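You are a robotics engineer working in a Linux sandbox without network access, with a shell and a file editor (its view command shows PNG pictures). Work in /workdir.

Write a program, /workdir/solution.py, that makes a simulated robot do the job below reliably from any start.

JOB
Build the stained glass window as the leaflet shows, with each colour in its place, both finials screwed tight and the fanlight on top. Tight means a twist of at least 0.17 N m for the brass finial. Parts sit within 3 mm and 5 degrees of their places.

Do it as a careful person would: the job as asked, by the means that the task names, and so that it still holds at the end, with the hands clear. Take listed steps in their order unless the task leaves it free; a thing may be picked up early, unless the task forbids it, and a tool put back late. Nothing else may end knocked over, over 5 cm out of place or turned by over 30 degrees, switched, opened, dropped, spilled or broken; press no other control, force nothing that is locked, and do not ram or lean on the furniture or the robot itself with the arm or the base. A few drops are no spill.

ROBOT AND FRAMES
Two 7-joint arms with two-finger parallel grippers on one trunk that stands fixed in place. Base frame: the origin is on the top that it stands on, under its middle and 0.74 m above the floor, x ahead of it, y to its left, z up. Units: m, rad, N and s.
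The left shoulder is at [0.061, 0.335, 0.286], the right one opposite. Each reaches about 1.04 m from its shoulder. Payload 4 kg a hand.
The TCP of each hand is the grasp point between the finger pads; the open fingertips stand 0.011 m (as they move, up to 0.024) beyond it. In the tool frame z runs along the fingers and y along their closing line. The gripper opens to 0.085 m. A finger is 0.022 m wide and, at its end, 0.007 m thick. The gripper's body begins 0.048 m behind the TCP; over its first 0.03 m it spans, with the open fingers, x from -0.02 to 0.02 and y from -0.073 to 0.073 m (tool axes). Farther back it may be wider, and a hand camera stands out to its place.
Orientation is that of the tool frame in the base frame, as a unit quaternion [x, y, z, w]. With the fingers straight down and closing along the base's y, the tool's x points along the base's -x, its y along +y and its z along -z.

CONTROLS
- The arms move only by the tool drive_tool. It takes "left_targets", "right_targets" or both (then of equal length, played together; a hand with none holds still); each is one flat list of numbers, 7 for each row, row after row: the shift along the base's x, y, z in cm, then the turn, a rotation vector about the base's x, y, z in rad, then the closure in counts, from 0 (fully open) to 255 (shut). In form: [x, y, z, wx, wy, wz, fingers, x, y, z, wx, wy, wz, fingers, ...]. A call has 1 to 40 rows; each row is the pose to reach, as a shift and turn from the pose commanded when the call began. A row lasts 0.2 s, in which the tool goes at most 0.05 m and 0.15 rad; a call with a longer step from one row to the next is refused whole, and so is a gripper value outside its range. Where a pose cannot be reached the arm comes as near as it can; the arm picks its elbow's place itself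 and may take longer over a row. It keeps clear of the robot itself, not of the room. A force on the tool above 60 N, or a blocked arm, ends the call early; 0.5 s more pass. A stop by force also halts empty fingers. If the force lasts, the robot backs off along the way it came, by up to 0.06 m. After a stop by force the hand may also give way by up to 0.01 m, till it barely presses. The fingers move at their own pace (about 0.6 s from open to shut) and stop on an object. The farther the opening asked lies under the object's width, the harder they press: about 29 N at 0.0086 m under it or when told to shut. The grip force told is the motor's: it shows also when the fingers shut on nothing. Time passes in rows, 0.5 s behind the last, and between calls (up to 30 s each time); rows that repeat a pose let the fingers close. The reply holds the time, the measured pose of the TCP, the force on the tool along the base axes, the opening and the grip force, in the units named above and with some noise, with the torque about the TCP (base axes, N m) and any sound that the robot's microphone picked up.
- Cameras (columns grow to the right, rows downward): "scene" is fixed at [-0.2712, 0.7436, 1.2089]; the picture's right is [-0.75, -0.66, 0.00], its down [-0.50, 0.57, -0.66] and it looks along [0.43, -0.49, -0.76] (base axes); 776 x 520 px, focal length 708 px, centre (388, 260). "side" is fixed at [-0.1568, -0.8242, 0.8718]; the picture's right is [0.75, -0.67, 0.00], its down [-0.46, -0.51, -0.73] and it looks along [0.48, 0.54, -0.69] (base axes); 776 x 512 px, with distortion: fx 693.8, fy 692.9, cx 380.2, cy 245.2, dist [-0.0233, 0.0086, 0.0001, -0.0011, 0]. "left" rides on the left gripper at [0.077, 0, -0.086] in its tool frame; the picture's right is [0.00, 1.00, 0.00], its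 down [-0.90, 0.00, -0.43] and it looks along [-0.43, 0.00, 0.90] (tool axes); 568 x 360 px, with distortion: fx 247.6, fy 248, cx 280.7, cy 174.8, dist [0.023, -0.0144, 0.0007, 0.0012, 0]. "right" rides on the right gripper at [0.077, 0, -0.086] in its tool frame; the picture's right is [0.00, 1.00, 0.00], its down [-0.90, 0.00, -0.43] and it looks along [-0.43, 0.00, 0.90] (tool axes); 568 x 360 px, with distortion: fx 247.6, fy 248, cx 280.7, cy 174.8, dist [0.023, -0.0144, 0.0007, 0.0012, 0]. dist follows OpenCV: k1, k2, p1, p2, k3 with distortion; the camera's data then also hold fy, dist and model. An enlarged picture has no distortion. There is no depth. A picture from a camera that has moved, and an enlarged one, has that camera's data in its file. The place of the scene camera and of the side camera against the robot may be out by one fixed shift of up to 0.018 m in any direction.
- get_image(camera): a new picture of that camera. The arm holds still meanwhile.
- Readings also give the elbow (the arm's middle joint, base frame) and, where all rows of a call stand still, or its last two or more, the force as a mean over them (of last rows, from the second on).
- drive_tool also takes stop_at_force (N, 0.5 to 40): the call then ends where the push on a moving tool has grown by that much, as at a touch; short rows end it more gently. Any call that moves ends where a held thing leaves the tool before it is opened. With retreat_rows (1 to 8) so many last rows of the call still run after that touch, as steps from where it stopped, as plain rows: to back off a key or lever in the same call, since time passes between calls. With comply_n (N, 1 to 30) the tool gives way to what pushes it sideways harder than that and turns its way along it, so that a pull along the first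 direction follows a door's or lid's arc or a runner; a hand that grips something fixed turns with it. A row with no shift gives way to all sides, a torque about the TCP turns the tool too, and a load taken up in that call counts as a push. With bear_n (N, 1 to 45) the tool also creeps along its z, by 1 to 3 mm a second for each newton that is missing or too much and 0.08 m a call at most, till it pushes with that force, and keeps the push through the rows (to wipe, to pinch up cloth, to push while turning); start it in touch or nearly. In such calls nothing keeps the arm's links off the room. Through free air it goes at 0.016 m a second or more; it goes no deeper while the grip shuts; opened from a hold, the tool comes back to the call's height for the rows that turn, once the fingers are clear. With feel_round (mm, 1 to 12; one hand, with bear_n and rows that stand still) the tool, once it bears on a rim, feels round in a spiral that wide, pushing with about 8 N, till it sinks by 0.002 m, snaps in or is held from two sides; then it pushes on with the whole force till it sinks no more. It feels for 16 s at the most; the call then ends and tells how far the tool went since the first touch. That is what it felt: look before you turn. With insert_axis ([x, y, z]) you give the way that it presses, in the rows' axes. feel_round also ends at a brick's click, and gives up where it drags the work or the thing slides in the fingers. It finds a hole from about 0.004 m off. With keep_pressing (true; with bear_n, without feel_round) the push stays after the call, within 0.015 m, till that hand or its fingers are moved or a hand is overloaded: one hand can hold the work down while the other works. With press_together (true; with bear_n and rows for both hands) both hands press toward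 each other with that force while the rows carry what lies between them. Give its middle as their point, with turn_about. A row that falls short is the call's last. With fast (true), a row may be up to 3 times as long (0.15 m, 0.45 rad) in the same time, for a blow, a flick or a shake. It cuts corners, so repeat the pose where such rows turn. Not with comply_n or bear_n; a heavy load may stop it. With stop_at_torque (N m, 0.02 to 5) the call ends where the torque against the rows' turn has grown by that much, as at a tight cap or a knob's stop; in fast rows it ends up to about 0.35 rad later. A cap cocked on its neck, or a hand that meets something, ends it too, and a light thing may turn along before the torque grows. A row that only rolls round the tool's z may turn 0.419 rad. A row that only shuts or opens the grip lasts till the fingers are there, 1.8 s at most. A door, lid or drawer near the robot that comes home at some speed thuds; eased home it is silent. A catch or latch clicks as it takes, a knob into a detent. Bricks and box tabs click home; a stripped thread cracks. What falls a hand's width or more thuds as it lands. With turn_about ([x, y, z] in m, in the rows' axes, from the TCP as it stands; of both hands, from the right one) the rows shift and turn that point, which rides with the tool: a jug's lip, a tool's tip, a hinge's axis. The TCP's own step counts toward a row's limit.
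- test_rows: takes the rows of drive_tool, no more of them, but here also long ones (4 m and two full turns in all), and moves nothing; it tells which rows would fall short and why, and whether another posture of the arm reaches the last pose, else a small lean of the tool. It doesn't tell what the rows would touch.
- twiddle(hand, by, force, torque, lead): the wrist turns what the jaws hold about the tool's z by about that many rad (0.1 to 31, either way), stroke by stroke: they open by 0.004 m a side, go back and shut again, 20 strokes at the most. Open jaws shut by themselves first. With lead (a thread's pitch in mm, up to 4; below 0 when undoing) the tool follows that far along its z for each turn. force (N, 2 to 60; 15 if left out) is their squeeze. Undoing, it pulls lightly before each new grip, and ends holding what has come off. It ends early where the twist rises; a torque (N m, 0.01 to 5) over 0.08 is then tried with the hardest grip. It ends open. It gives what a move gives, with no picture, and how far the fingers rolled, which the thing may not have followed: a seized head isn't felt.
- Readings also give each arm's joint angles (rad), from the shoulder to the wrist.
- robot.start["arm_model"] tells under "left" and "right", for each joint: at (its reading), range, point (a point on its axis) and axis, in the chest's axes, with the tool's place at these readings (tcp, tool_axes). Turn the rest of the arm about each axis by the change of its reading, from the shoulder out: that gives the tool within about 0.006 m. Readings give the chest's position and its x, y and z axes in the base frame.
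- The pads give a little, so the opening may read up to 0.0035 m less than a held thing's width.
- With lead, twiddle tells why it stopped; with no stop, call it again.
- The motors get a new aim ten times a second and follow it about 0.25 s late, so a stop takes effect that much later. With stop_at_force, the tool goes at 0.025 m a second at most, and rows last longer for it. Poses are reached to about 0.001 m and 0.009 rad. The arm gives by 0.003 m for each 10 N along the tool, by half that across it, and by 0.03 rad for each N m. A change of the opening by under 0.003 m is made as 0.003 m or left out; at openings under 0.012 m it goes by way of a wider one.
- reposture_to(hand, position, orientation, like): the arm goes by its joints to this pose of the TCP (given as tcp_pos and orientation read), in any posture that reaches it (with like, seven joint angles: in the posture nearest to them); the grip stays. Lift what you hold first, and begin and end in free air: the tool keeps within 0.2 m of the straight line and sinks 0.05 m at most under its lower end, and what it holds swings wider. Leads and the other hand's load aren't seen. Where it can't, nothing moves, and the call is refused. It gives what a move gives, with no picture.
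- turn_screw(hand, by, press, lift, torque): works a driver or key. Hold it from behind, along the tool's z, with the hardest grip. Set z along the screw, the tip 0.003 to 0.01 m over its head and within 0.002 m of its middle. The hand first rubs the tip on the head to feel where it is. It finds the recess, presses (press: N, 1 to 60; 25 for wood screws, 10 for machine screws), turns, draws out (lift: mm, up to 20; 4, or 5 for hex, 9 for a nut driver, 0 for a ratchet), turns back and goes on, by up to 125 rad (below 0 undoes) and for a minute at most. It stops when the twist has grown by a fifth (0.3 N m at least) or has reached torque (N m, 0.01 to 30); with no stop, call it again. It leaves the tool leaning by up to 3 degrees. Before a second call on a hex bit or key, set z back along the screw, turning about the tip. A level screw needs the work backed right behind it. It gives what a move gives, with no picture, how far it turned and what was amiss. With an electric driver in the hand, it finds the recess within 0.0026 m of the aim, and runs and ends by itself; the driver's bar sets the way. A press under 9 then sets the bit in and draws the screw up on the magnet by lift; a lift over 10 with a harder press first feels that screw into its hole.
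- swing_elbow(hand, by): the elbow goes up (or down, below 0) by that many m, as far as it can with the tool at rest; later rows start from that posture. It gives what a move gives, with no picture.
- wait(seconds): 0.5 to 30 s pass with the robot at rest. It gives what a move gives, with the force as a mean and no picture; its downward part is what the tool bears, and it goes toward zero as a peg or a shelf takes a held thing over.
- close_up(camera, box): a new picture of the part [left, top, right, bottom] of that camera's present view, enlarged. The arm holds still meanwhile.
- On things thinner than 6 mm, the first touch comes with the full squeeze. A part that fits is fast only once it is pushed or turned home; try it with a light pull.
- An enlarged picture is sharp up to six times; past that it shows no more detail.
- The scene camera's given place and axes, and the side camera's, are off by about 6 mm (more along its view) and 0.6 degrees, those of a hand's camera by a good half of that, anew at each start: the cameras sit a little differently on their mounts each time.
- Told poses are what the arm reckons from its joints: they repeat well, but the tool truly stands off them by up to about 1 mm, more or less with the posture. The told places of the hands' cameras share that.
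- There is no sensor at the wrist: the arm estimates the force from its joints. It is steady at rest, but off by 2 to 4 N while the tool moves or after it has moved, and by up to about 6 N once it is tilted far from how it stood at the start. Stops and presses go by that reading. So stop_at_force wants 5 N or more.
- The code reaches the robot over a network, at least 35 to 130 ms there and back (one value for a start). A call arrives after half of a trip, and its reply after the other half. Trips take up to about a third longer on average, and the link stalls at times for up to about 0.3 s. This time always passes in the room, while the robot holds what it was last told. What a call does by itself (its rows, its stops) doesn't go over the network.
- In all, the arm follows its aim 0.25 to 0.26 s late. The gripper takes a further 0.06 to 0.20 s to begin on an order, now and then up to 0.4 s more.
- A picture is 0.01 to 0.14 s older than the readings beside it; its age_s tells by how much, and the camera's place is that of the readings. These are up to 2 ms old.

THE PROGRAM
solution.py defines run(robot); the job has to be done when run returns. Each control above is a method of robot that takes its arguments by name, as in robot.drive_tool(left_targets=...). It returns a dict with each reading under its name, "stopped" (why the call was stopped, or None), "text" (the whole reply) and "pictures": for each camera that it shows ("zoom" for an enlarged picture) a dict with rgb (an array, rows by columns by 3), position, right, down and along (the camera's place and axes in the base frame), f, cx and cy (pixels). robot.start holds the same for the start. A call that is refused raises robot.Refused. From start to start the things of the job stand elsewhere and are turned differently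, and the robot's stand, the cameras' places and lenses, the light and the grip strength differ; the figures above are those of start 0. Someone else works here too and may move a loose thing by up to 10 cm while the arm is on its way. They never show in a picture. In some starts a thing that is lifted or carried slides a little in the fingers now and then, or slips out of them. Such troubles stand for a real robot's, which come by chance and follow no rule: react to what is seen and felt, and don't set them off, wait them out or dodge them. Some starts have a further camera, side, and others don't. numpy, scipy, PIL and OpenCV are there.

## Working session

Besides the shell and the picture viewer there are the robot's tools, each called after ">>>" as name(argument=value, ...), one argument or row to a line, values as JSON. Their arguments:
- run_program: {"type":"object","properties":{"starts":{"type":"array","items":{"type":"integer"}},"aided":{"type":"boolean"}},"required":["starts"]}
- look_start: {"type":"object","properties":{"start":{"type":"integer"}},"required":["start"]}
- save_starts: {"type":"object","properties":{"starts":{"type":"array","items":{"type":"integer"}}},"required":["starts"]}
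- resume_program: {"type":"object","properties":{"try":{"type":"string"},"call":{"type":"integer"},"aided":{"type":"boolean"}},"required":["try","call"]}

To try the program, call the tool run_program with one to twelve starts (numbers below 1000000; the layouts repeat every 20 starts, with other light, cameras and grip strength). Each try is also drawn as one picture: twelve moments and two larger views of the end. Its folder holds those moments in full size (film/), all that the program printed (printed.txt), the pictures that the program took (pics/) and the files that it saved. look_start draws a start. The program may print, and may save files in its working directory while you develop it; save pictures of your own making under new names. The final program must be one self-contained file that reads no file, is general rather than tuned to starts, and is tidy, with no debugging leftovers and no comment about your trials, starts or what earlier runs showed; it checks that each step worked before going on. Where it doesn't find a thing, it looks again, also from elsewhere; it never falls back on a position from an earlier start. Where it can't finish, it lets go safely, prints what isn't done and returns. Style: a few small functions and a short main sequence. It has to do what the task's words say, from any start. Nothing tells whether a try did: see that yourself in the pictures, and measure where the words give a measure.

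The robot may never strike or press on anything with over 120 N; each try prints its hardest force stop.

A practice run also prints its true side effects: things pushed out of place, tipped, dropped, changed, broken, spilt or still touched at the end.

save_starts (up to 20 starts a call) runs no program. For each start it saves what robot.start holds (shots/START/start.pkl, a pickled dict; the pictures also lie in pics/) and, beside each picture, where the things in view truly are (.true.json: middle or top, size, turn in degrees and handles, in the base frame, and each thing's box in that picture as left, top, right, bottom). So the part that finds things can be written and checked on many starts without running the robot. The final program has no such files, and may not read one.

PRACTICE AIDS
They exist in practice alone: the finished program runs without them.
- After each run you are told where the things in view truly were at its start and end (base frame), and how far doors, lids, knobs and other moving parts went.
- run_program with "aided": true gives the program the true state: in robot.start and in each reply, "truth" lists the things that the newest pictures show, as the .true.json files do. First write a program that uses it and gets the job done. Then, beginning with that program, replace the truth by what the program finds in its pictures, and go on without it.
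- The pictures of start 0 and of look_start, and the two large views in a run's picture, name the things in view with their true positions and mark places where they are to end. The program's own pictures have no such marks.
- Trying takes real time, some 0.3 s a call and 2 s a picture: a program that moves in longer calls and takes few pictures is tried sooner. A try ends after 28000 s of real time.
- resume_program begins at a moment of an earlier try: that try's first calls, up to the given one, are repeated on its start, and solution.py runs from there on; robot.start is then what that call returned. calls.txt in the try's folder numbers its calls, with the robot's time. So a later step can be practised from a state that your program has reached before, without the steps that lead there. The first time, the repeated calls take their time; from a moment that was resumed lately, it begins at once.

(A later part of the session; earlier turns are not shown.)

View /workdir/tmp/a.png

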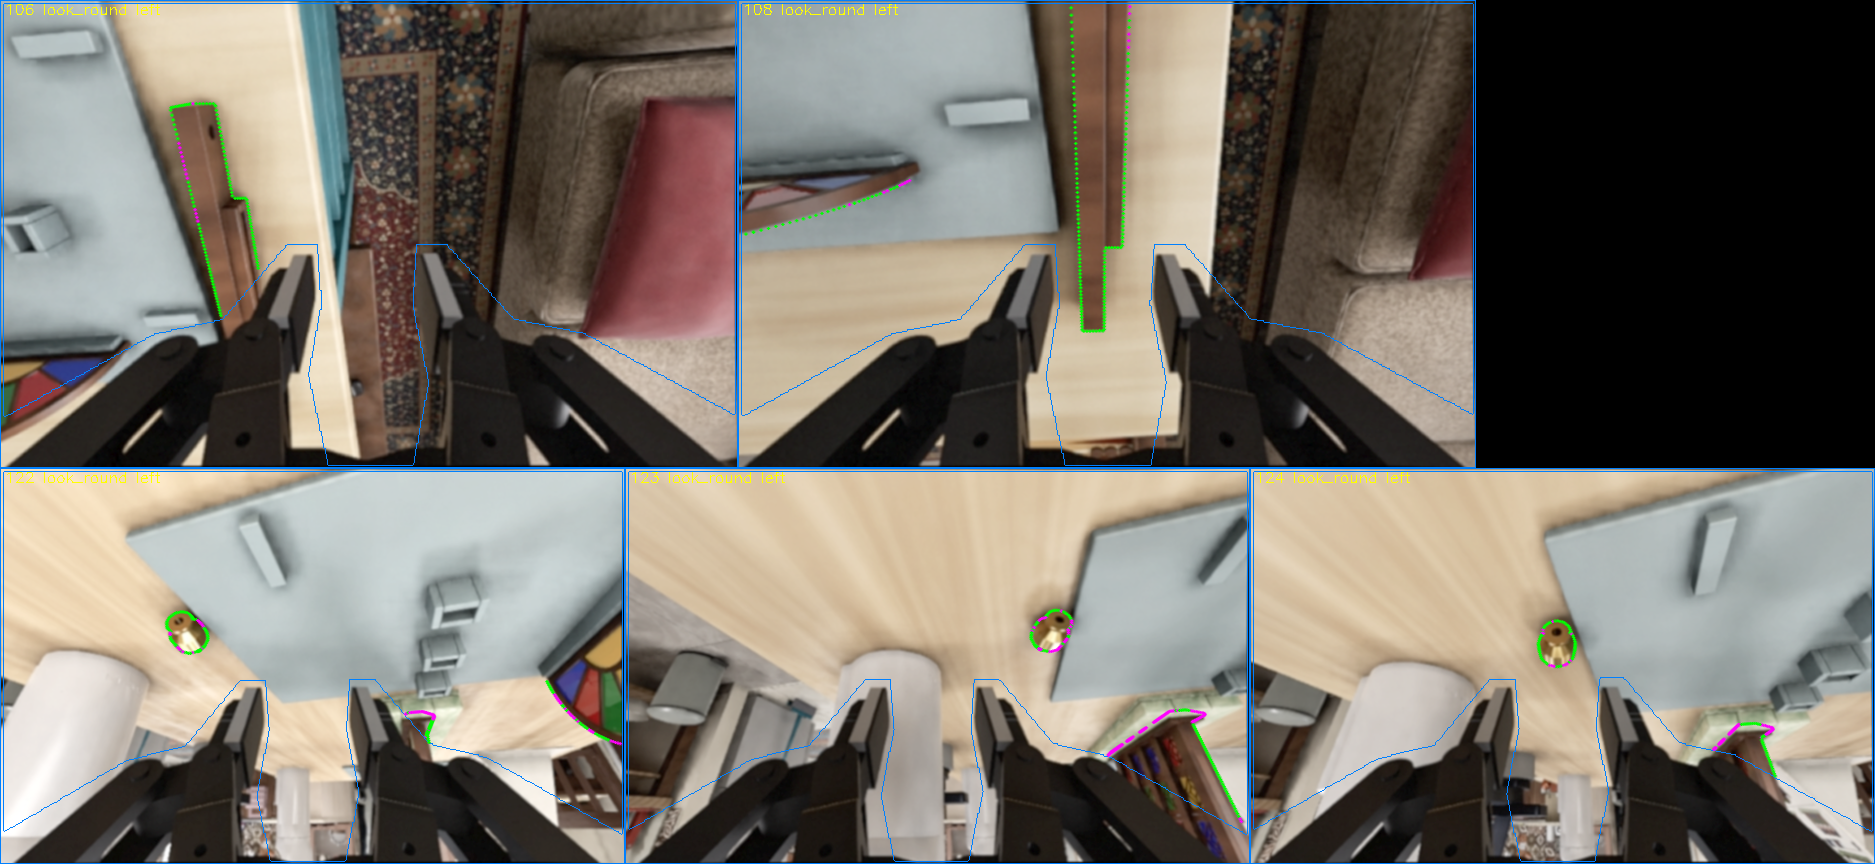

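```bash
cd /workdir && ls && wc -l src/*.py && cat src/1_geometry.py src/2_vision.py
```

```text
__pycache__
ba.py
dev.py
exp
geo.py
m1.py
m2.py
mk
mont.py
old
pics
pr
py
runs
see.py
shots
sm
solution.py
src
start0
tmp
vlog.py
  120 src/1_geometry.py
  182 src/2_vision.py
  229 src/3_search.py
  129 src/4_arm.py
  132 src/5_bench.py
  121 src/6_plan.py
  239 src/7_act.py
 1152 total
"""Builds the stained glass window of the leaflet.

Lengths are in mm, poses are 4 x 4 matrices in the base frame. A part's own axes are those it has in
the window: x across the window, y along it, z up, with the origin under its middle.
"""
import contextlib
import functools
import itertools
from collections import Counter, namedtuple

import cv2
import numpy as np
from numpy.linalg import inv, norm
from scipy.spatial import ConvexHull
from scipy.spatial.transform import Rotation


# ---------------------------------------------------------------- poses and shapes

def pose_of(position, rotation):
    pose = np.eye(4)
    pose[:3, :3], pose[:3, 3] = rotation.as_matrix(), position
    return pose


def shift(x=0.0, y=0.0, z=0.0):
    return pose_of((x, y, z), Rotation.identity())


def turn(x=0.0, y=0.0, z=0.0):
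    return pose_of((0, 0, 0), Rotation.from_rotvec((x, y, z), degrees=True))


def motion(six):
    """The pose for a shift in mm followed by a rotation vector in degrees."""
    return shift(*six[:3]) @ turn(*six[3:])


def carry(pose, points):
    return np.asarray(points, float) @ pose[:3, :3].T + pose[:3, 3]


def gap(start, end):
    """The shift (mm) and the turn (rad) from one pose to another, in base axes."""
    return end[:3, 3] - start[:3, 3], Rotation.from_matrix(end[:3, :3] @ start[:3, :3].T).as_rotvec()


def between(start, end, step, twist):
    """Poses on the straight way from start to end, at most step mm and twist rad apart."""
    way, spin = gap(start, end)
    count = int(max(norm(way) / step, norm(spin) / twist)) + 1
    first = Rotation.from_matrix(start[:3, :3])
    return [pose_of(start[:3, 3] + way * k, Rotation.from_rotvec(spin * k) * first)
            for k in np.arange(1, count + 1) / count]


def turned(pose, rotation):
    """A pose turned on the spot by a rotation in base axes."""
    return pose_of(pose[:3, 3], rotation * Rotation.from_matrix(pose[:3, :3]))


def angle(a, b):
    return np.degrees(np.arccos(np.clip(np.dot(a, b) / norm(a) / norm(b), -1, 1)))


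def box(xs, ys, zs):
    """Corners of a box; a single number stands for plus and minus that much."""
    return np.array(list(itertools.product(*[(-s, s) if np.isscalar(s) else s for s in (xs, ys, zs)])), float)


def lathe(*rings, y=0.0, sides=12):
    """Corners of an upright round solid, from (radius, height) pairs."""
    turns = np.arange(sides) * 2 * np.pi / sides
    return np.array([(r * np.cos(a), y + r * np.sin(a), z) for r, z in rings for a in turns])


class Shape:
    """A union of convex solids, with points sampled along their edges."""

    def __init__(self, *solids, spacing=2.5):
        self.solids, self.corners, self.planes, samples = solids, np.vstack(solids), [], []
        self.middle = (self.corners.min(0) + self.corners.max(0)) / 2
        self.radius = norm(self.corners - self.middle, axis=1).max()
        for solid in solids:
            hull = ConvexHull(solid)
            normals = hull.equations[:, :3]
            self.planes.append(np.unique(hull.equations.round(4), axis=0))
            for i, j in ((i, j) for i, near in enumerate(hull.neighbors) for j in near if i < j):
                if normals[i] @ normals[j] < 0.9999:
                    a, b = solid[np.intersect1d(hull.simplices[i], hull.simplices[j])]
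                    count = int(norm(b - a) / spacing) + 2
                    samples += [(a + (b - a) * (k + 0.5) / count, (b - a) / norm(b - a), normals[i], normals[j])
                                for k in range(count)]
        self.edges, self.tangents, self.left_faces, self.right_faces = np.array(samples).transpose(1, 0, 2)

    def distance(self, points):
        """About how far points lie outside the shape (below 0: inside)."""
        return np.min([(points @ planes[:, :3].T + planes[:, 3]).max(1) for planes in self.planes], axis=0)


PITCH = 60.5       # from bar to bar
POST_Y = 125.0     # from the frame's middle to a stud
SILL_TOP, POST_TOP, RAIL_TOP = 30.0, 180.0, 194.0
FOOT = 14.0        # the straight part under the fanlight's arc
ARC = [(x, 75 * np.cos(a), FOOT + 75 * np.sin(a)) for x in (-3.1, 3.1) for a in np.linspace(0, np.pi, 25)]
SHAPES = {
    "frame": Shape(np.vstack([box(19.5, 146, (23, 25.5)), box(9, 135, (14, SILL_TOP))]),
                   *[box(9, (113 * s, 135 * s), (SILL_TOP, POST_TOP)) for s in (-1, 1)],
                   *[lathe((3, POST_TOP), (3, 204.5), y=POST_Y * s) for s in (-1, 1)]),
    "bar": Shape(np.vstack([box(6, 2, (0,)), box(8.8, 4.8, (6, 23))]), box(9, 8.8, (23, 173.8)),
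                 lathe((2.5, 173.8), (2.5, 181), (0.6, 186.5), sides=8)),
    "pane": Shape(box(3.1, 24.8, (0.3, 49.7))),
    "rail": Shape(box(12, 140, (0, 14)), box(9.5, 81.5, (14, 24))),
    "slot": Shape(box(3.6, 76, (23.5, 24))),
    "finial": Shape(lathe((9, 0), (9, 3), (6, 7)), lathe((6, 7), (12.3, 12.5), (12.3, 23.5), (0.8, 39.3))),
    "fanlight": Shape(np.vstack([box(3.1, 75, (0,)), ARC])),
    "slab": Shape(box(50, 165, (0, 24)), spacing=8),
    "leaflet": Shape(np.vstack([box((0, 170), 212, (0,)), box((150, 155), 212, (265,))]), spacing=8),
    "drawings": Shape(*[carry(turn(y=30), box(4, *spans)) for spans in (((68, 138), (28, 75)), ((-180, -19), (38, 59)))]),
}


# ---------------------------------------------------------------- pictures

class Part:
    """A thing with a pose, told from whatever bears it: the table (None), the frame or a hand."""

    def __init__(self, kind, local, bearer=None, colour=None, shape=None):
        self.kind, self.local, self.bearer, self.colour = kind, local, bearer, colour
        self.shape, self.home = shape or SHAPES[kind], None

    def __str__(self):
        return f"{self.colour} {self.kind}" if self.colour else self.kind

    @property
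    def pose(self):
        return self.local if self.bearer is None else self.bearer.pose @ self.local

    @property
    def middle(self):
        return carry(self.pose, self.shape.middle)

    @property
    def bottom(self):
        return carry(self.pose, self.shape.corners)[:, 2].min()

    def put(self, pose, bearer):
        self.bearer, self.local = bearer, pose if bearer is None else inv(bearer.pose) @ pose

    def solids(self):
        return [carry(self.pose, solid) for solid in self.shape.solids]


def separation(one, other):
    """About how far two things are apart, up to 40 mm."""
    if norm(one.middle - other.middle) > one.shape.radius + other.shape.radius + 40:
        return 40.0
    least = 40.0
    for a, b in ((one, other), (other, one)):
        points = carry(inv(b.pose) @ a.pose, a.shape.edges)
        points = points[((points > b.shape.corners.min(0) - 40) & (points < b.shape.corners.max(0) + 40)).all(1)]
        least = b.shape.distance(points).min(initial=least)
    return least


class View:
    """A picture from a hand's camera, free of distortion, with the fingers masked out."""

    def __init__(self, picture, arm):
        self.arm = arm
        axes = np.array([picture[key] for key in ("right", "down", "along")]).T
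        self.told = pose_of(1000 * np.array(picture["position"]), Rotation.from_matrix(axes))
        self.lens = np.array([[picture["f"], 0, picture["cx"] - 0.5],
                              [0, picture.get("fy", picture["f"]), picture["cy"] - 0.5], [0, 0, 1]])
        rgb = cv2.undistort(np.float32(picture["rgb"]), self.lens, np.array(picture.get("dist", [0.0] * 5)))
        rgb = cv2.GaussianBlur(rgb, (0, 0), 0.7)
        self.rgb = np.uint8(rgb + 0.5)
        # Shade leaves this tint as it is. It is the same for table and trays, higher for wood and lower for brass.
        self.tint = np.log(rgb + 4) @ np.float32([1, -2, 1])
        self.masked = self.draw([carry(arm.pose, solid) for solid in fingers(arm.width, 3)])
        self.masked[:3], self.masked[-3:], self.masked[:, :3], self.masked[:, -3:] = 1, 1, 1, 1

    @property
    def pose(self):
        return self.told @ self.arm.camera_error

    def project(self, points):
        """The pixels and depths of points."""
        inside = carry(inv(self.pose), points)
        depth = np.maximum(inside[:, 2], 3.0)
        return inside[:, :2] / depth[:, None] * self.lens.diagonal()[:2] + self.lens[:2, 2], depth

    def draw(self, solids):
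        """A mask of the pixels that convex solids cover."""
        mask = np.zeros(self.tint.shape, np.uint8)
        for solid in solids:
            pixels, depth = self.project(solid)
            if depth.max() > 20:
                outline = cv2.convexHull(np.clip(pixels, -8000, 8000).astype(np.float32))
                cv2.fillConvexPoly(mask, np.round(outline * 4).astype(np.int32), 1, shift=2)
        return mask

    def shows(self, points):
        return sample(self.masked, self.project(points)[0]) == 0

    def hidden(self, part, others):
        """A mask of where the fingers or other parts keep a part's outline from showing."""
        return self.masked | self.draw([solid for other in others if other is not part for solid in other.solids()])


def sample(image, pixels):
    """An image's values at pixels; beyond its border the border's own."""
    index = np.clip(np.rint(pixels), 0, np.array(image.shape[1::-1]) - 1).astype(int)
    return image[index[..., 1], index[..., 0]]


def outline(view, part, covered):
    """Where the part should stand out against a bright ground: points, their pixels and outward normals."""
    shape, pose = part.shape, part.pose
    rays = shape.edges - carry(inv(pose), view.pose[:3, 3])
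    rim = (rays * shape.left_faces).sum(1) * (rays * shape.right_faces).sum(1) < 0
    if part.bearer is None and part.kind in ("bar", "pane", "fanlight") and pose[2, 2] > 0.9:
        rim &= shape.edges[:, 2] > 14      # the foot is hidden in its holder
    points = carry(pose, shape.edges[rim])
    pixels, depth = view.project(points)
    along = view.project(carry(pose, (shape.edges + shape.tangents)[rim]))[0] - pixels
    outward = view.project(carry(pose, (shape.edges + shape.left_faces + shape.right_faces)[rim]))[0] - pixels
    normals = along[:, ::-1] * (1, -1) / (norm(along, axis=1, keepdims=True) + 1e-9)
    normals *= np.sign((normals * outward).sum(1, keepdims=True))
    scale = view.lens[0, 0] / depth
    probes = pixels[:, None] + normals[:, None] * np.stack([2 + 0 * scale, 3 + 1.5 * scale], 1)[..., None]
    clear = ~sample(covered, probes).any(1) & (sample(view.masked, pixels) == 0)
    return points[clear], pixels[clear], normals[clear], scale[clear]


def edge_offsets(view, pixels, normals, reach, kind):
    """How far along its normal, within reach pixels, each pixel meets the end of wood, of brass or of a dark slot."""
    steps = np.arange(-np.ceil(reach.max()) - 2.5, np.ceil(reach.max()) + 2.6, 0.5)
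    lines = (pixels[:, None] + normals[:, None] * steps[:, None]).astype(np.float32)
    rgb, tint = (np.float32(cv2.remap(image, lines, None, cv2.INTER_LINEAR, borderMode=cv2.BORDER_REPLICATE))
                 for image in (view.rgb, view.tint))
    change = norm(rgb[:, 5:-1] - rgb[:, 1:-5], axis=2)
    inner, outer = rgb[:, 2:-6], rgb[:, 6:-2]
    contrast = change[:, 1:-1] / (norm(inner + outer, axis=2) + 35)
    fading = (tint[:, :-8] - tint[:, 8:]) * {"finial": -1, "slot": 0}.get(kind, 1)
    likely = np.clip(fading / 0.2 + 0.2 * (outer[..., 2] > inner[..., 2]), 0, 1)
    peaks = (change[:, 1:-1] >= change[:, :-2]) & (change[:, 1:-1] > change[:, 2:])
    merit = peaks * contrast * likely * np.maximum(1 - (steps[4:-4] / (reach[:, None] + 0.5)) ** 2, 0)
    rows, best = np.arange(len(pixels)), merit.argmax(1)
    before, peak, after = (change[rows, best + k] for k in range(3))
    offsets = steps[best + 4] + 0.25 * (after - before) / np.maximum(2 * peak - before - after, 1e-6)
    return np.where(merit.max(1) > 0.03, offsets, np.nan)


def misfits(view, part, hidden, reach):
    """The outline's misfit in mm, with its points and the directions in space that it is measured in."""
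    points, pixels, normals, scale = outline(view, part, hidden | view.draw(part.solids()))
    if not len(points):
        return np.zeros(0), points, points, scale
    offsets = edge_offsets(view, pixels, normals, np.maximum(reach * scale, 2), part.kind)
    inside = carry(inv(view.pose), points)
    directions = np.c_[normals, -(normals * inside[:, :2]).sum(1) / inside[:, 2]] @ view.pose[:3, :3].T
    return offsets / scale, points, directions, scale


def leverage(pose, points, directions):
    """How a small motion about a pose's axes moves points in their directions."""
    turning = np.cross(points - pose[:3, 3], directions) * np.radians(1)
    return np.c_[directions @ pose[:3, :3], turning @ pose[:3, :3]]


def fit(part, views, others, slack, pivot=None, reach=6.0, arm=None):
    """Moves the part until its outline lies on the views' edges; returns the share that does.

    slack is how far it may be off, in mm and degrees, about its pivot. With an arm, the error of that
    arm's camera is fitted as well.
    """
    about = shift(*(part.shape.middle if pivot is None else pivot))
    stiffness = 1 / np.r_[slack, np.array([3, 3, 3, 0.4, 0.4, 0.4]) * (1 if arm else 1e-6)] ** 2
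    moved, masks = np.zeros(12), [view.hidden(part, others) for view in views]
    for width in reach * np.array([1, 1, 0.7, 0.5, 0.35, 0.25, 0.2]):
        matrix, wanted = np.diag(stiffness), -stiffness * moved
        for view, hidden in zip(views, masks):
            offsets, points, directions, scale = misfits(view, part, hidden, width)
            rows = np.c_[leverage(part.pose @ about, points, directions), -leverage(view.pose, points, directions)]
            noise = 0.3 + 0.7 / scale
            weights = np.nan_to_num(1 / (1 + (offsets / np.maximum(width / 2, 0.5 / scale)) ** 2) ** 2 / noise ** 2)
            matrix += rows.T @ (rows * weights[:, None])
            wanted += rows.T @ (weights * np.nan_to_num(offsets))
        change = np.linalg.solve(matrix, wanted)
        moved += change
        part.local = part.local @ about @ motion(change[:6]) @ inv(about)
        if arm:
            arm.camera_error = arm.camera_error @ motion(change[6:])
    return agreement(part, views, masks)


def agreement(part, views, masks):
    """The share of the part's outline that lies on an edge in the views."""
    found = [misfits(view, part, hidden, 1.5) for view, hidden in zip(views, masks)]
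    close = np.concatenate([np.abs(offsets) < 0.5 + 0.7 / scale for offsets, _, _, scale in found])
    return close.sum() / (len(close) + 5)
```

```bash
cd /workdir && cat src/3_search.py src/4_arm.py
```

```text
# ---------------------------------------------------------------- finding parts

CELL, GRID_LOW, GRID_SIZE = 4.0, np.array([70.0, -640.0, -2.0]), np.array([150, 300, 58])
LYING = {"bar": [turn(x=90), turn(y=90)], "pane": [turn(y=90)], "fanlight": [turn(y=90)],
         "rail": [turn(y=90)], "finial": [turn(x=90)]}
# Hues are the logarithms of red over green and of green over blue, less those of the table top.
HUES = {"red": (0.95, -0.1), "yellow": (0.15, 0.45), "green": (-0.45, 0.3), "blue": (0.05, -0.9),
        "wood": (0.35, 0.0), "holder": (-0.27, -0.28), "shade": (0.03, 0.04)}


def colours(view):
    """Per pixel, against the table top: by how much it is darker, and its hue."""
    spots = np.mgrid[150:560:15, -540:440:15, 0:1].reshape(3, -1).T
    spots = view.project(spots[view.shows(spots)])[0]
    logs = np.log(view.rgb + np.float32(4))
    hues = logs[..., :2] - logs[..., 1:]
    return np.percentile(sample(logs[..., 2], spots), 60) - logs[..., 2], hues - np.percentile(sample(hues, spots), 80, axis=0)


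def tones(view):
    """Per pixel: whether it is as dark as a part, whether it is brass, and how much it counts."""
    darkness, hues = colours(view)
    dark = np.clip((darkness - 0.5) / 0.25, 0, 1)
    shadow = dark * ((norm(hues - HUES["holder"], axis=2) < 0.25) | (norm(hues - HUES["shade"], axis=2) < 0.11))
    dark = cv2.dilate(dark - shadow, np.ones((3, 3)))
    brass = np.clip(np.minimum(hues[..., 1] - 0.1, hues[..., 1] - hues[..., 0]) / 0.14, 0, 1)
    return np.uint8(np.dstack([dark, brass, np.maximum(1 - 0.6 * shadow, dark)]) * 255) * (1 - view.masked[..., None])


def level_of(view, image, level):
    """An image of a view, laid on one level of the grid."""
    cells = shift(*GRID_LOW) @ [[0, CELL, 0], [CELL, 0, 0], [0, 0, CELL * level], [0, 0, 1]]
    return np.float32(cv2.warpPerspective(image, view.lens @ inv(view.pose)[:3] @ cells, tuple(GRID_SIZE[1::-1]),
                                          flags=cv2.INTER_LINEAR | cv2.WARP_INVERSE_MAP))


def filling(votes):
    """From summed tones, how surely cells are filled by something dark, and by brass."""
    dark, brass, counted = np.moveaxis(votes, -1, 0) / 255
    return np.exp(0.5 * (dark - counted)) * np.clip(dark / 3, 0, 1) ** 2, (brass / np.maximum(counted, 3)) ** 2


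class Space:
    """Cells over the table, each with how well several views agree that a part fills it."""

    def __init__(self, views):
        self.views, self.random = views, np.random.default_rng(0)
        images = [tones(view) for view in views]
        ground = sum(level_of(view, image, 0.5) for view, image in zip(views, images))
        bright = ground[..., 0] < 0.4 * ground[..., 2]
        xs, ys = (np.flatnonzero(bright.mean(1 - k) > 0.3)[[0, -1]] * CELL + GRID_LOW[k] for k in (0, 1))
        self.table = box(xs, ys, (0,))
        images = [image * view.draw([self.table])[..., None] for view, image in zip(views, images)]
        levels = (sum(level_of(view, image, level) for view, image in zip(views, images)) for level in range(GRID_SIZE[2]))
        self.cells = np.argwhere(np.dstack([np.maximum(*filling(votes)) > 0.1 for votes in levels])[1:-1, 1:-1, 1:-1]) + 1
        self.points = self.cells * CELL + GRID_LOW
        self.pixels = [np.int16(np.rint(view.project(self.points)[0].clip(-9, 9999))) for view in views]
        self.votes = np.array([sample(image, pixels) for image, pixels in zip(images, self.pixels)])

    def explain(self, part):
        """Takes back the votes of the pixels that a known part accounts for."""
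        for view, votes, pixels in zip(self.views, self.votes, self.pixels):
            votes[sample(cv2.dilate(view.draw(part.solids()), np.ones((5, 5))), pixels) > 0] = 0

    def candidates(self, kind, count):
        """Parts of a kind at the different places where they fill the cells best."""
        field = np.zeros(GRID_SIZE, np.float32)
        field[tuple(self.cells.T)] = filling(self.votes.sum(0, dtype=np.float32))[kind == "finial"]
        for _ in range(count):
            if (field > 0.3).any():
                part = Part(kind, self.search(kind, field))
                field[tuple(self.cells[part.shape.distance(carry(inv(part.pose), self.points)) < 4].T)] = 0
                yield part

    def search(self, kind, field):
        """The pose in which a part that lies low enough to rest on something fills a field best."""
        shape, random, loose, count = SHAPES[kind], self.random, kind in LYING, 8000
        points = random.uniform(shape.corners.min(0) - 10, shape.corners.max(0) + 10, (count, 3))
        distance = shape.distance(points)
        body, shell = points[distance < -1][:80] - shape.middle, points[(distance > 5) & (distance < 10)][:80] - shape.middle
        rests = Rotation.from_matrix([pose[:3, :3] for pose in [np.eye(4)] + LYING.get(kind, [])])
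        turns = Rotation.from_rotvec(random.normal(0, 0.6, (count, 3)) * (random.random((count, 1)) < 0.3 * loose)) \
            * Rotation.from_euler("z", random.uniform(0, 2 * np.pi, count)) * rests[random.integers(len(rests), size=count)]
        middles = random.choice(np.argwhere(field > 0.3), count) * CELL + GRID_LOW - turns.apply(random.choice(body, count))
        for spread in (12, 9, 6, 4, 3, 2, 1.5, 1, 0):
            if not loose:
                middles[:, 2] = shape.middle[2]
            spots = np.float32(np.r_[body, shell] / CELL) @ np.float32(turns.inv().as_matrix())
            spots += (middles - GRID_LOW)[:, None] / CELL + 0.5
            index = np.int16(spots).clip(0, np.int16(GRID_SIZE - 1))
            filled = field[index[..., 0], index[..., 1], index[..., 2]]
            scores = filled[:, :len(body)].mean(1) - 0.8 * filled[:, len(body):].mean(1)
            scores -= np.clip((index[:, :len(body), 2].min(1) * CELL - 42) / 100, 0, 0.3)
            best = np.repeat(np.argsort(-scores)[:15 + int(12 * spread)], 12)
            noise = random.normal(0, spread / 2, (len(best), 6)) * (np.arange(len(best)) % 12 > 0)[:, None]
            middles = middles[best] + noise[:, :3]
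            turns = Rotation.from_rotvec(noise[:, 3:] * (loose, loose, 1) / shape.radius) * turns[best]
        return pose_of(middles[0], turns[0]) @ shift(*-shape.middle)


def about_middle(part, turns):
    return [part.pose @ shift(*part.shape.middle) @ change @ shift(*-part.shape.middle) for change in turns]


def twins(part, step=90):
    """The poses in which a part is just as it is now; those of a round one in steps of so many degrees."""
    flips = (0, 90, 180, 270) if part.kind == "pane" else (0,)
    spins = range(0, 360, step if part.kind == "finial" else 180)
    return about_middle(part, [turn(x=flip) @ turn(z=spin) for flip in flips for spin in spins])


def straighten(part):
    """Of its twin poses, gives a part the most upright one that has its x axis level and ahead."""
    pose = max(twins(part, 5), key=lambda pose: pose[2, 2] - abs(pose[2, 0]) + 0.3 * pose[0, 0] * (pose[2, 2] > 0.7))
    if part.kind == "fanlight" and part.bearer is None and pose[2, 2] > 0.9:      # it stands on its straight edge
        pose = pose @ shift(z=FOOT) @ turn(x=-np.degrees(np.arctan2(pose[2, 1], pose[2, 2]))) @ shift(z=-FOOT)
    part.put(pose, part.bearer)


def guesses(part):
    """Poses of a part that look much alike from afar."""
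    if part.kind == "finial":
        lying = [turn(z=yaw) @ turn(x=90) for yaw in range(0, 360, 30)]
        return [part.pose] + [shift(*part.middle) @ pose @ shift(*-part.shape.middle) for pose in [np.eye(4)] + lying]
    if part.kind == "rail":
        level = np.degrees(np.arctan2(part.pose[2, 0], part.pose[2, 2]))
        return about_middle(part, [turn(y=level + roll) for roll in (0, 30, -30, 90, -90)])
    if part.kind == "bar":
        poses = about_middle(part, [turn(x=end) @ turn(z=roll) for end in (0, 180) for roll in (0, 45, 90)])
        return [pose for pose in poses if pose[2, 2] > -0.7]
    return [part.pose]


def best_fit(part, poses, views, others, slack, rounds=1, **options):
    """Fits a part from each of several poses and keeps the best outcome; returns how well it agrees."""
    results = []
    for _ in range(rounds):
        for pose in poses:
            part.put(pose, part.bearer)
            results.append((fit(part, views, others, slack, **options) + min(part.bottom + 2, 0) / 30, part.pose))
        results.sort(key=lambda result: -result[0])
        poses = [pose for _, pose in results[:3]]
    part.put(poses[0], part.bearer)
    return results[0][0]


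def slid_along(part, views, others):
    """The pose in which a part agrees best with the views when it is shifted along itself."""
    length, masks = np.eye(3)[np.ptp(part.shape.corners, axis=0).argmax()], [view.hidden(part, others) for view in views]
    slid = [part.pose @ shift(*way * length) for way in np.arange(-0.6, 0.6, 2 / part.shape.radius) * part.shape.radius]
    return max([part.pose] + slid, key=lambda pose: agreement(Part(part.kind, pose), views, masks))


def grooves(pose, views, masks):
    """From -1 to 1, how well the views show dark lines where a bar in this pose has its grooves."""
    dark = []
    for (view, hidden), face in itertools.product(zip(views, masks), (pose, pose @ turn(z=180))):
        left, middle, right = (view.project(carry(face, [(x, 9, z) for z in range(40, 170, 4)]))[0] for x in (-6.3, 0, 6.3))
        shown = (sample(hidden, middle) == 0) & (norm(left - right, axis=1) > 6) & (carry(inv(face), view.pose[:3, 3])[1] > 9)
        red = view.rgb[..., 0]
        dark += list((sample(red, middle) < 0.88 * np.minimum(sample(red, left), sample(red, right)))[shown])
    return (2 * sum(dark) - len(dark)) / (len(dark) + 20)


def identify(part, views, others):
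    """Settles how a loose part lies, from a rough pose; returns how well that agrees with the views."""
    views = [view for view in views if view.shows(carry(part.pose, part.shape.edges)).mean() > 0.3]
    slack, quality = (5, 5, 5, 10, 10, 0.01 if part.kind == "finial" else 10), 0.0
    for _ in range(3 * (len(views) > 1)):
        before = quality
        straighten(part)
        poses = [shift(z=max(-Part(part.kind, pose).bottom, 0)) @ pose for pose in guesses(part)]
        poses += [shift(z=-drop) @ part.pose for drop in (8, 16) if part.bearer]
        quality = best_fit(part, poses, views, others, slack, rounds=1 + (part.kind == "finial"))
        if quality > 0.3:
            best_fit(part, [shift(z=z) @ slid for slid in [slid_along(part, views, others)] for z in (0, 5, -5)], views, others, slack)
            quality = best_fit(part, [slid_along(part, views, others)], views, others, slack, reach=3)
        if not max(0.3, before + 0.02) < quality < 0.75:
            break
    if part.kind == "bar":
        masks = [view.hidden(part, others) for view in views]
        part.put(max(about_middle(part, (turn(), turn(z=90))), key=lambda pose: grooves(pose, views, masks)), part.bearer)
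    straighten(part)
    return quality + 0.15 * (part.kind == "finial")      # the gleam of brass blots out some of its outline


def rests(part, others):
    """Whether a part is low enough to lie on the table or in a holder, or else touches something."""
    return -6 < part.bottom < 35 or part.bottom > 0 and any(separation(part, other) < 3 for other in others)


def overlap(part, other):
    return (other.shape.distance(carry(inv(other.pose) @ part.pose, part.shape.edges)) < 1).mean() > 0.15


def find_parts(views, known, wanted):
    """Finds so many loose parts of each kind as are wanted, the clearest first."""
    space, found = Space(views), []
    for part in known:
        space.explain(part)
    for needed in (0.7, 0.6, 0.55, 0.5):
        for kind in ("bar", "rail", "fanlight", "pane", "finial"):
            missing = wanted[kind] - sum(part.kind == kind for part in found)
            rated = [(identify(part, views, known + found), part) for part in space.candidates(kind, missing and missing + 2)]
            for quality, part in sorted(rated, key=lambda entry: -entry[0]):
                if missing and quality > needed and rests(part, known) and not any(overlap(part, other) for other in known + found):
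                    missing -= 1
                    found.append(part)
                    space.explain(part)
    for part in found:
        identify(part, views, known + found)
    return found


def glass_colour(pane, views, others):
    """The colour of a pane, from the views in which its face shows."""
    face = carry(pane.pose, np.mgrid[0:1, -13:14:2, 18:40:2].reshape(3, -1).T)
    votes = np.zeros(len(HUES))
    for view in views:
        eye = view.pose[:3, 3]
        facing = abs(np.cos(np.radians(angle(pane.middle - eye, pane.pose[:3, 0]))))
        if facing > 0.25 and view.shows(face).any():
            nearer = [part for part in others if part.kind in LYING and norm(part.middle - eye) < norm(pane.middle - eye) - 10]
            pixels = view.project(face)[0]
            hues = sample(colours(view)[1], pixels)[sample(view.hidden(pane, nearer), pixels) == 0]
            votes += facing * np.bincount(norm(hues[:, None] - list(HUES.values()), axis=2).argmin(1), minlength=len(HUES))
    return list(HUES)[votes[:4].argmax()] if votes[:4].max() > 5 else None


# ---------------------------------------------------------------- arms

class Mishap(Exception):
    """Something isn't as expected, and the table has to be looked over anew."""


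def hand_pose(position, yaw, pitch=0.0):
    """Fingers down, then leaned away from the camera by pitch; at yaw 0 the camera is on the robot's side."""
    return shift(*position) @ turn(z=yaw) @ turn(y=180 - pitch)


def fingertip(width):
    """How far the fingertips stand beyond the TCP at an opening."""
    return 24 - 13 * (width / 85) ** 2


def fingers(width, margin=0.0):
    """The moving solids of a gripper in its tool frame."""
    inner, tip, solids = width / 2, fingertip(width), []
    for side in (-1, 1):
        def cut(z, x, near, far):
            return box(x + margin, (side * (near - margin / 3), side * (far + margin)), (z,))
        solids += [np.vstack([cut(tip + margin / 3, 11, inner, inner + 7), cut(tip - 40, 11, inner, inner + 15)]),
                   np.vstack([cut(tip - 40, 11, inner, inner + 15), cut(tip - 54, 19.5, inner, inner + 22),
                              cut(-60, 19.5, inner / 3, 55 + inner / 3), cut(-78, 19.5, 0, 65 + inner / 5)])]
    return solids


@functools.cache
def hand_shape(width):
    """A gripper at an opening, with its camera and the wrist behind it."""
    camera = np.vstack([carry(shift(77, 0, -86) @ turn(y=-25.5), box(22, 22, (-26, 3))), box((30, 40), 15, (-135, -120))])
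    return Shape(*fingers(width), box(20, 36, (-78, -48)), lathe((39, -78), (39, -140)),
                 lathe((48, -140), (60, -370)), camera, spacing=6)


def hand_at(pose, width):
    return Part("hand", pose, shape=hand_shape(round(width)))


class Arm:
    def __init__(self, robot, name):
        self.robot, self.name, self.side = robot, name, 1 if name == "left" else -1
        self.shoulder = np.array([61.0, 335.0 * self.side, 286.0])
        self.rest = hand_pose((300, 620 * self.side, 430), 180)
        self.camera_error, self.closure, self.held = np.eye(4), 0, None
        self.read(robot.start)
        self.aim = self.pose

    def read(self, reply):
        position, orientation = (reply[f"{self.name}_{key}"] for key in ("tcp_pos", "orientation"))
        self.pose = pose_of(1000 * np.array(position), Rotation.from_quat(orientation))
        self.width = 1000 * reply[self.name + "_grip_width"]
        return reply

    def rows(self, poses):
        steps = [gap(self.aim, pose) for pose in poses]
        return {self.name + "_targets": [float(n) for way, spin in steps for n in (*way / 10, *spin, self.closure)]}

    def posture(self, pose):
        """For a pose: how far the wrist is from the shoulder, its bearing, and how far the hand is wound on."""
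        wrist = carry(pose, (0, 0, -310)) - self.shoulder
        bearing = np.degrees(np.arctan2(wrist[1], wrist[0]))
        return norm(wrist), bearing, (np.degrees(np.arctan2(-pose[0, 1], pose[1, 1])) - bearing) % 360

    def may_reach(self, pose):
        distance, _, winding = self.posture(pose)
        return 240 < distance < 740 and 5 < winding < 350

    def way(self, start, goal, height, upright=False):
        """Up to a height, across and down, with the hand turning the way round that the wrist allows."""
        first, last = (shift(z=max(height - pose[2, 3], 0)) @ pose for pose in (start, goal))
        yaw = sum(self.posture(last)[1:]) - sum(self.posture(first)[1:])
        half = Rotation.from_euler("z", yaw / 2, degrees=True)
        way, spin = gap(turned(first, half), turned(last, half.inv()))
        middle = shift(*way / 2) @ turned(first, Rotation.from_rotvec(spin / 2) * half)
        if upright:
            middle = turned(middle, Rotation.align_vectors([(0, 0, -1)], [middle[:3, 2]])[0])
        return [first, *[middle] * int(upright or abs(yaw) > 150), last, goal]

    def reaches(self, *path):
        for stride in (1, 1.5, 2.2, 3.3, 5, 8):
            poses = [pose for a, b in zip((self.aim, *path), path) for pose in between(a, b, 40 * stride, 0.13 * stride)]
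            if len(poses) <= 40:
                break
        try:
            return "every row is in reach" in self.robot.test_rows(**self.rows(poses))["text"]
        except self.robot.Refused:
            return False

    def move(self, goal, **options):
        """Goes straight to a pose; tells whether something stopped it on the way."""
        poses = between(self.aim, goal, 40, 0.13)
        reply = self.read(self.robot.drive_tool(**self.rows(poses), **options))
        short = bool(reply["stopped"] or "out of reach" in reply["text"])
        self.aim = self.pose if short else goal
        if self.held and self.width < 2:
            raise Mishap(f"the {self.held} slipped out of the fingers")
        return short

    def touch(self, goal, force=7):
        """Goes gently toward a pose; tells whether it met something."""
        return self.move(goal, stop_at_force=force)

    def follow(self, *path):
        for pose in path:
            way, spin = gap(self.aim, pose)
            if (norm(way) > 0.2 or norm(spin) > 0.002) and self.move(pose) and self.touch(pose, 10):
                raise Mishap(f"the {self.name} arm was held up on its way")

    def open(self, width):
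        """Sets the opening; 0 grips."""
        self.closure = 255 if width <= 0 else round(np.interp(width, (0, 18, 25, 42, 49, 85), (250, 200, 180, 130, 110, 0)))
        self.read(self.robot.drive_tool(**self.rows([self.aim])))

    def park(self):
        """Rises and stands aside, with the elbow up; tells whether it got there."""
        if norm(gap(self.pose, self.rest)[0]) > 10:
            self.move(shift(z=max(self.rest[2, 3] - self.aim[2, 3], 0)) @ self.aim)
            reply = self.read(self.robot.reposture_to(
                hand=self.name, position=(self.rest[:3, 3] / 1000).tolist(), like=[-0.87, 0.2, 0.0, 1.25, 0.0, 1.7, 0.8],
                orientation=Rotation.from_matrix(self.rest[:3, :3]).as_quat().tolist()))
            self.aim = self.pose if reply["stopped"] else self.rest
        return norm(gap(self.pose, self.rest)[0]) <= 10

    def look(self):
        return View(self.robot.get_image(camera=self.name)["pictures"][self.name], self)
```

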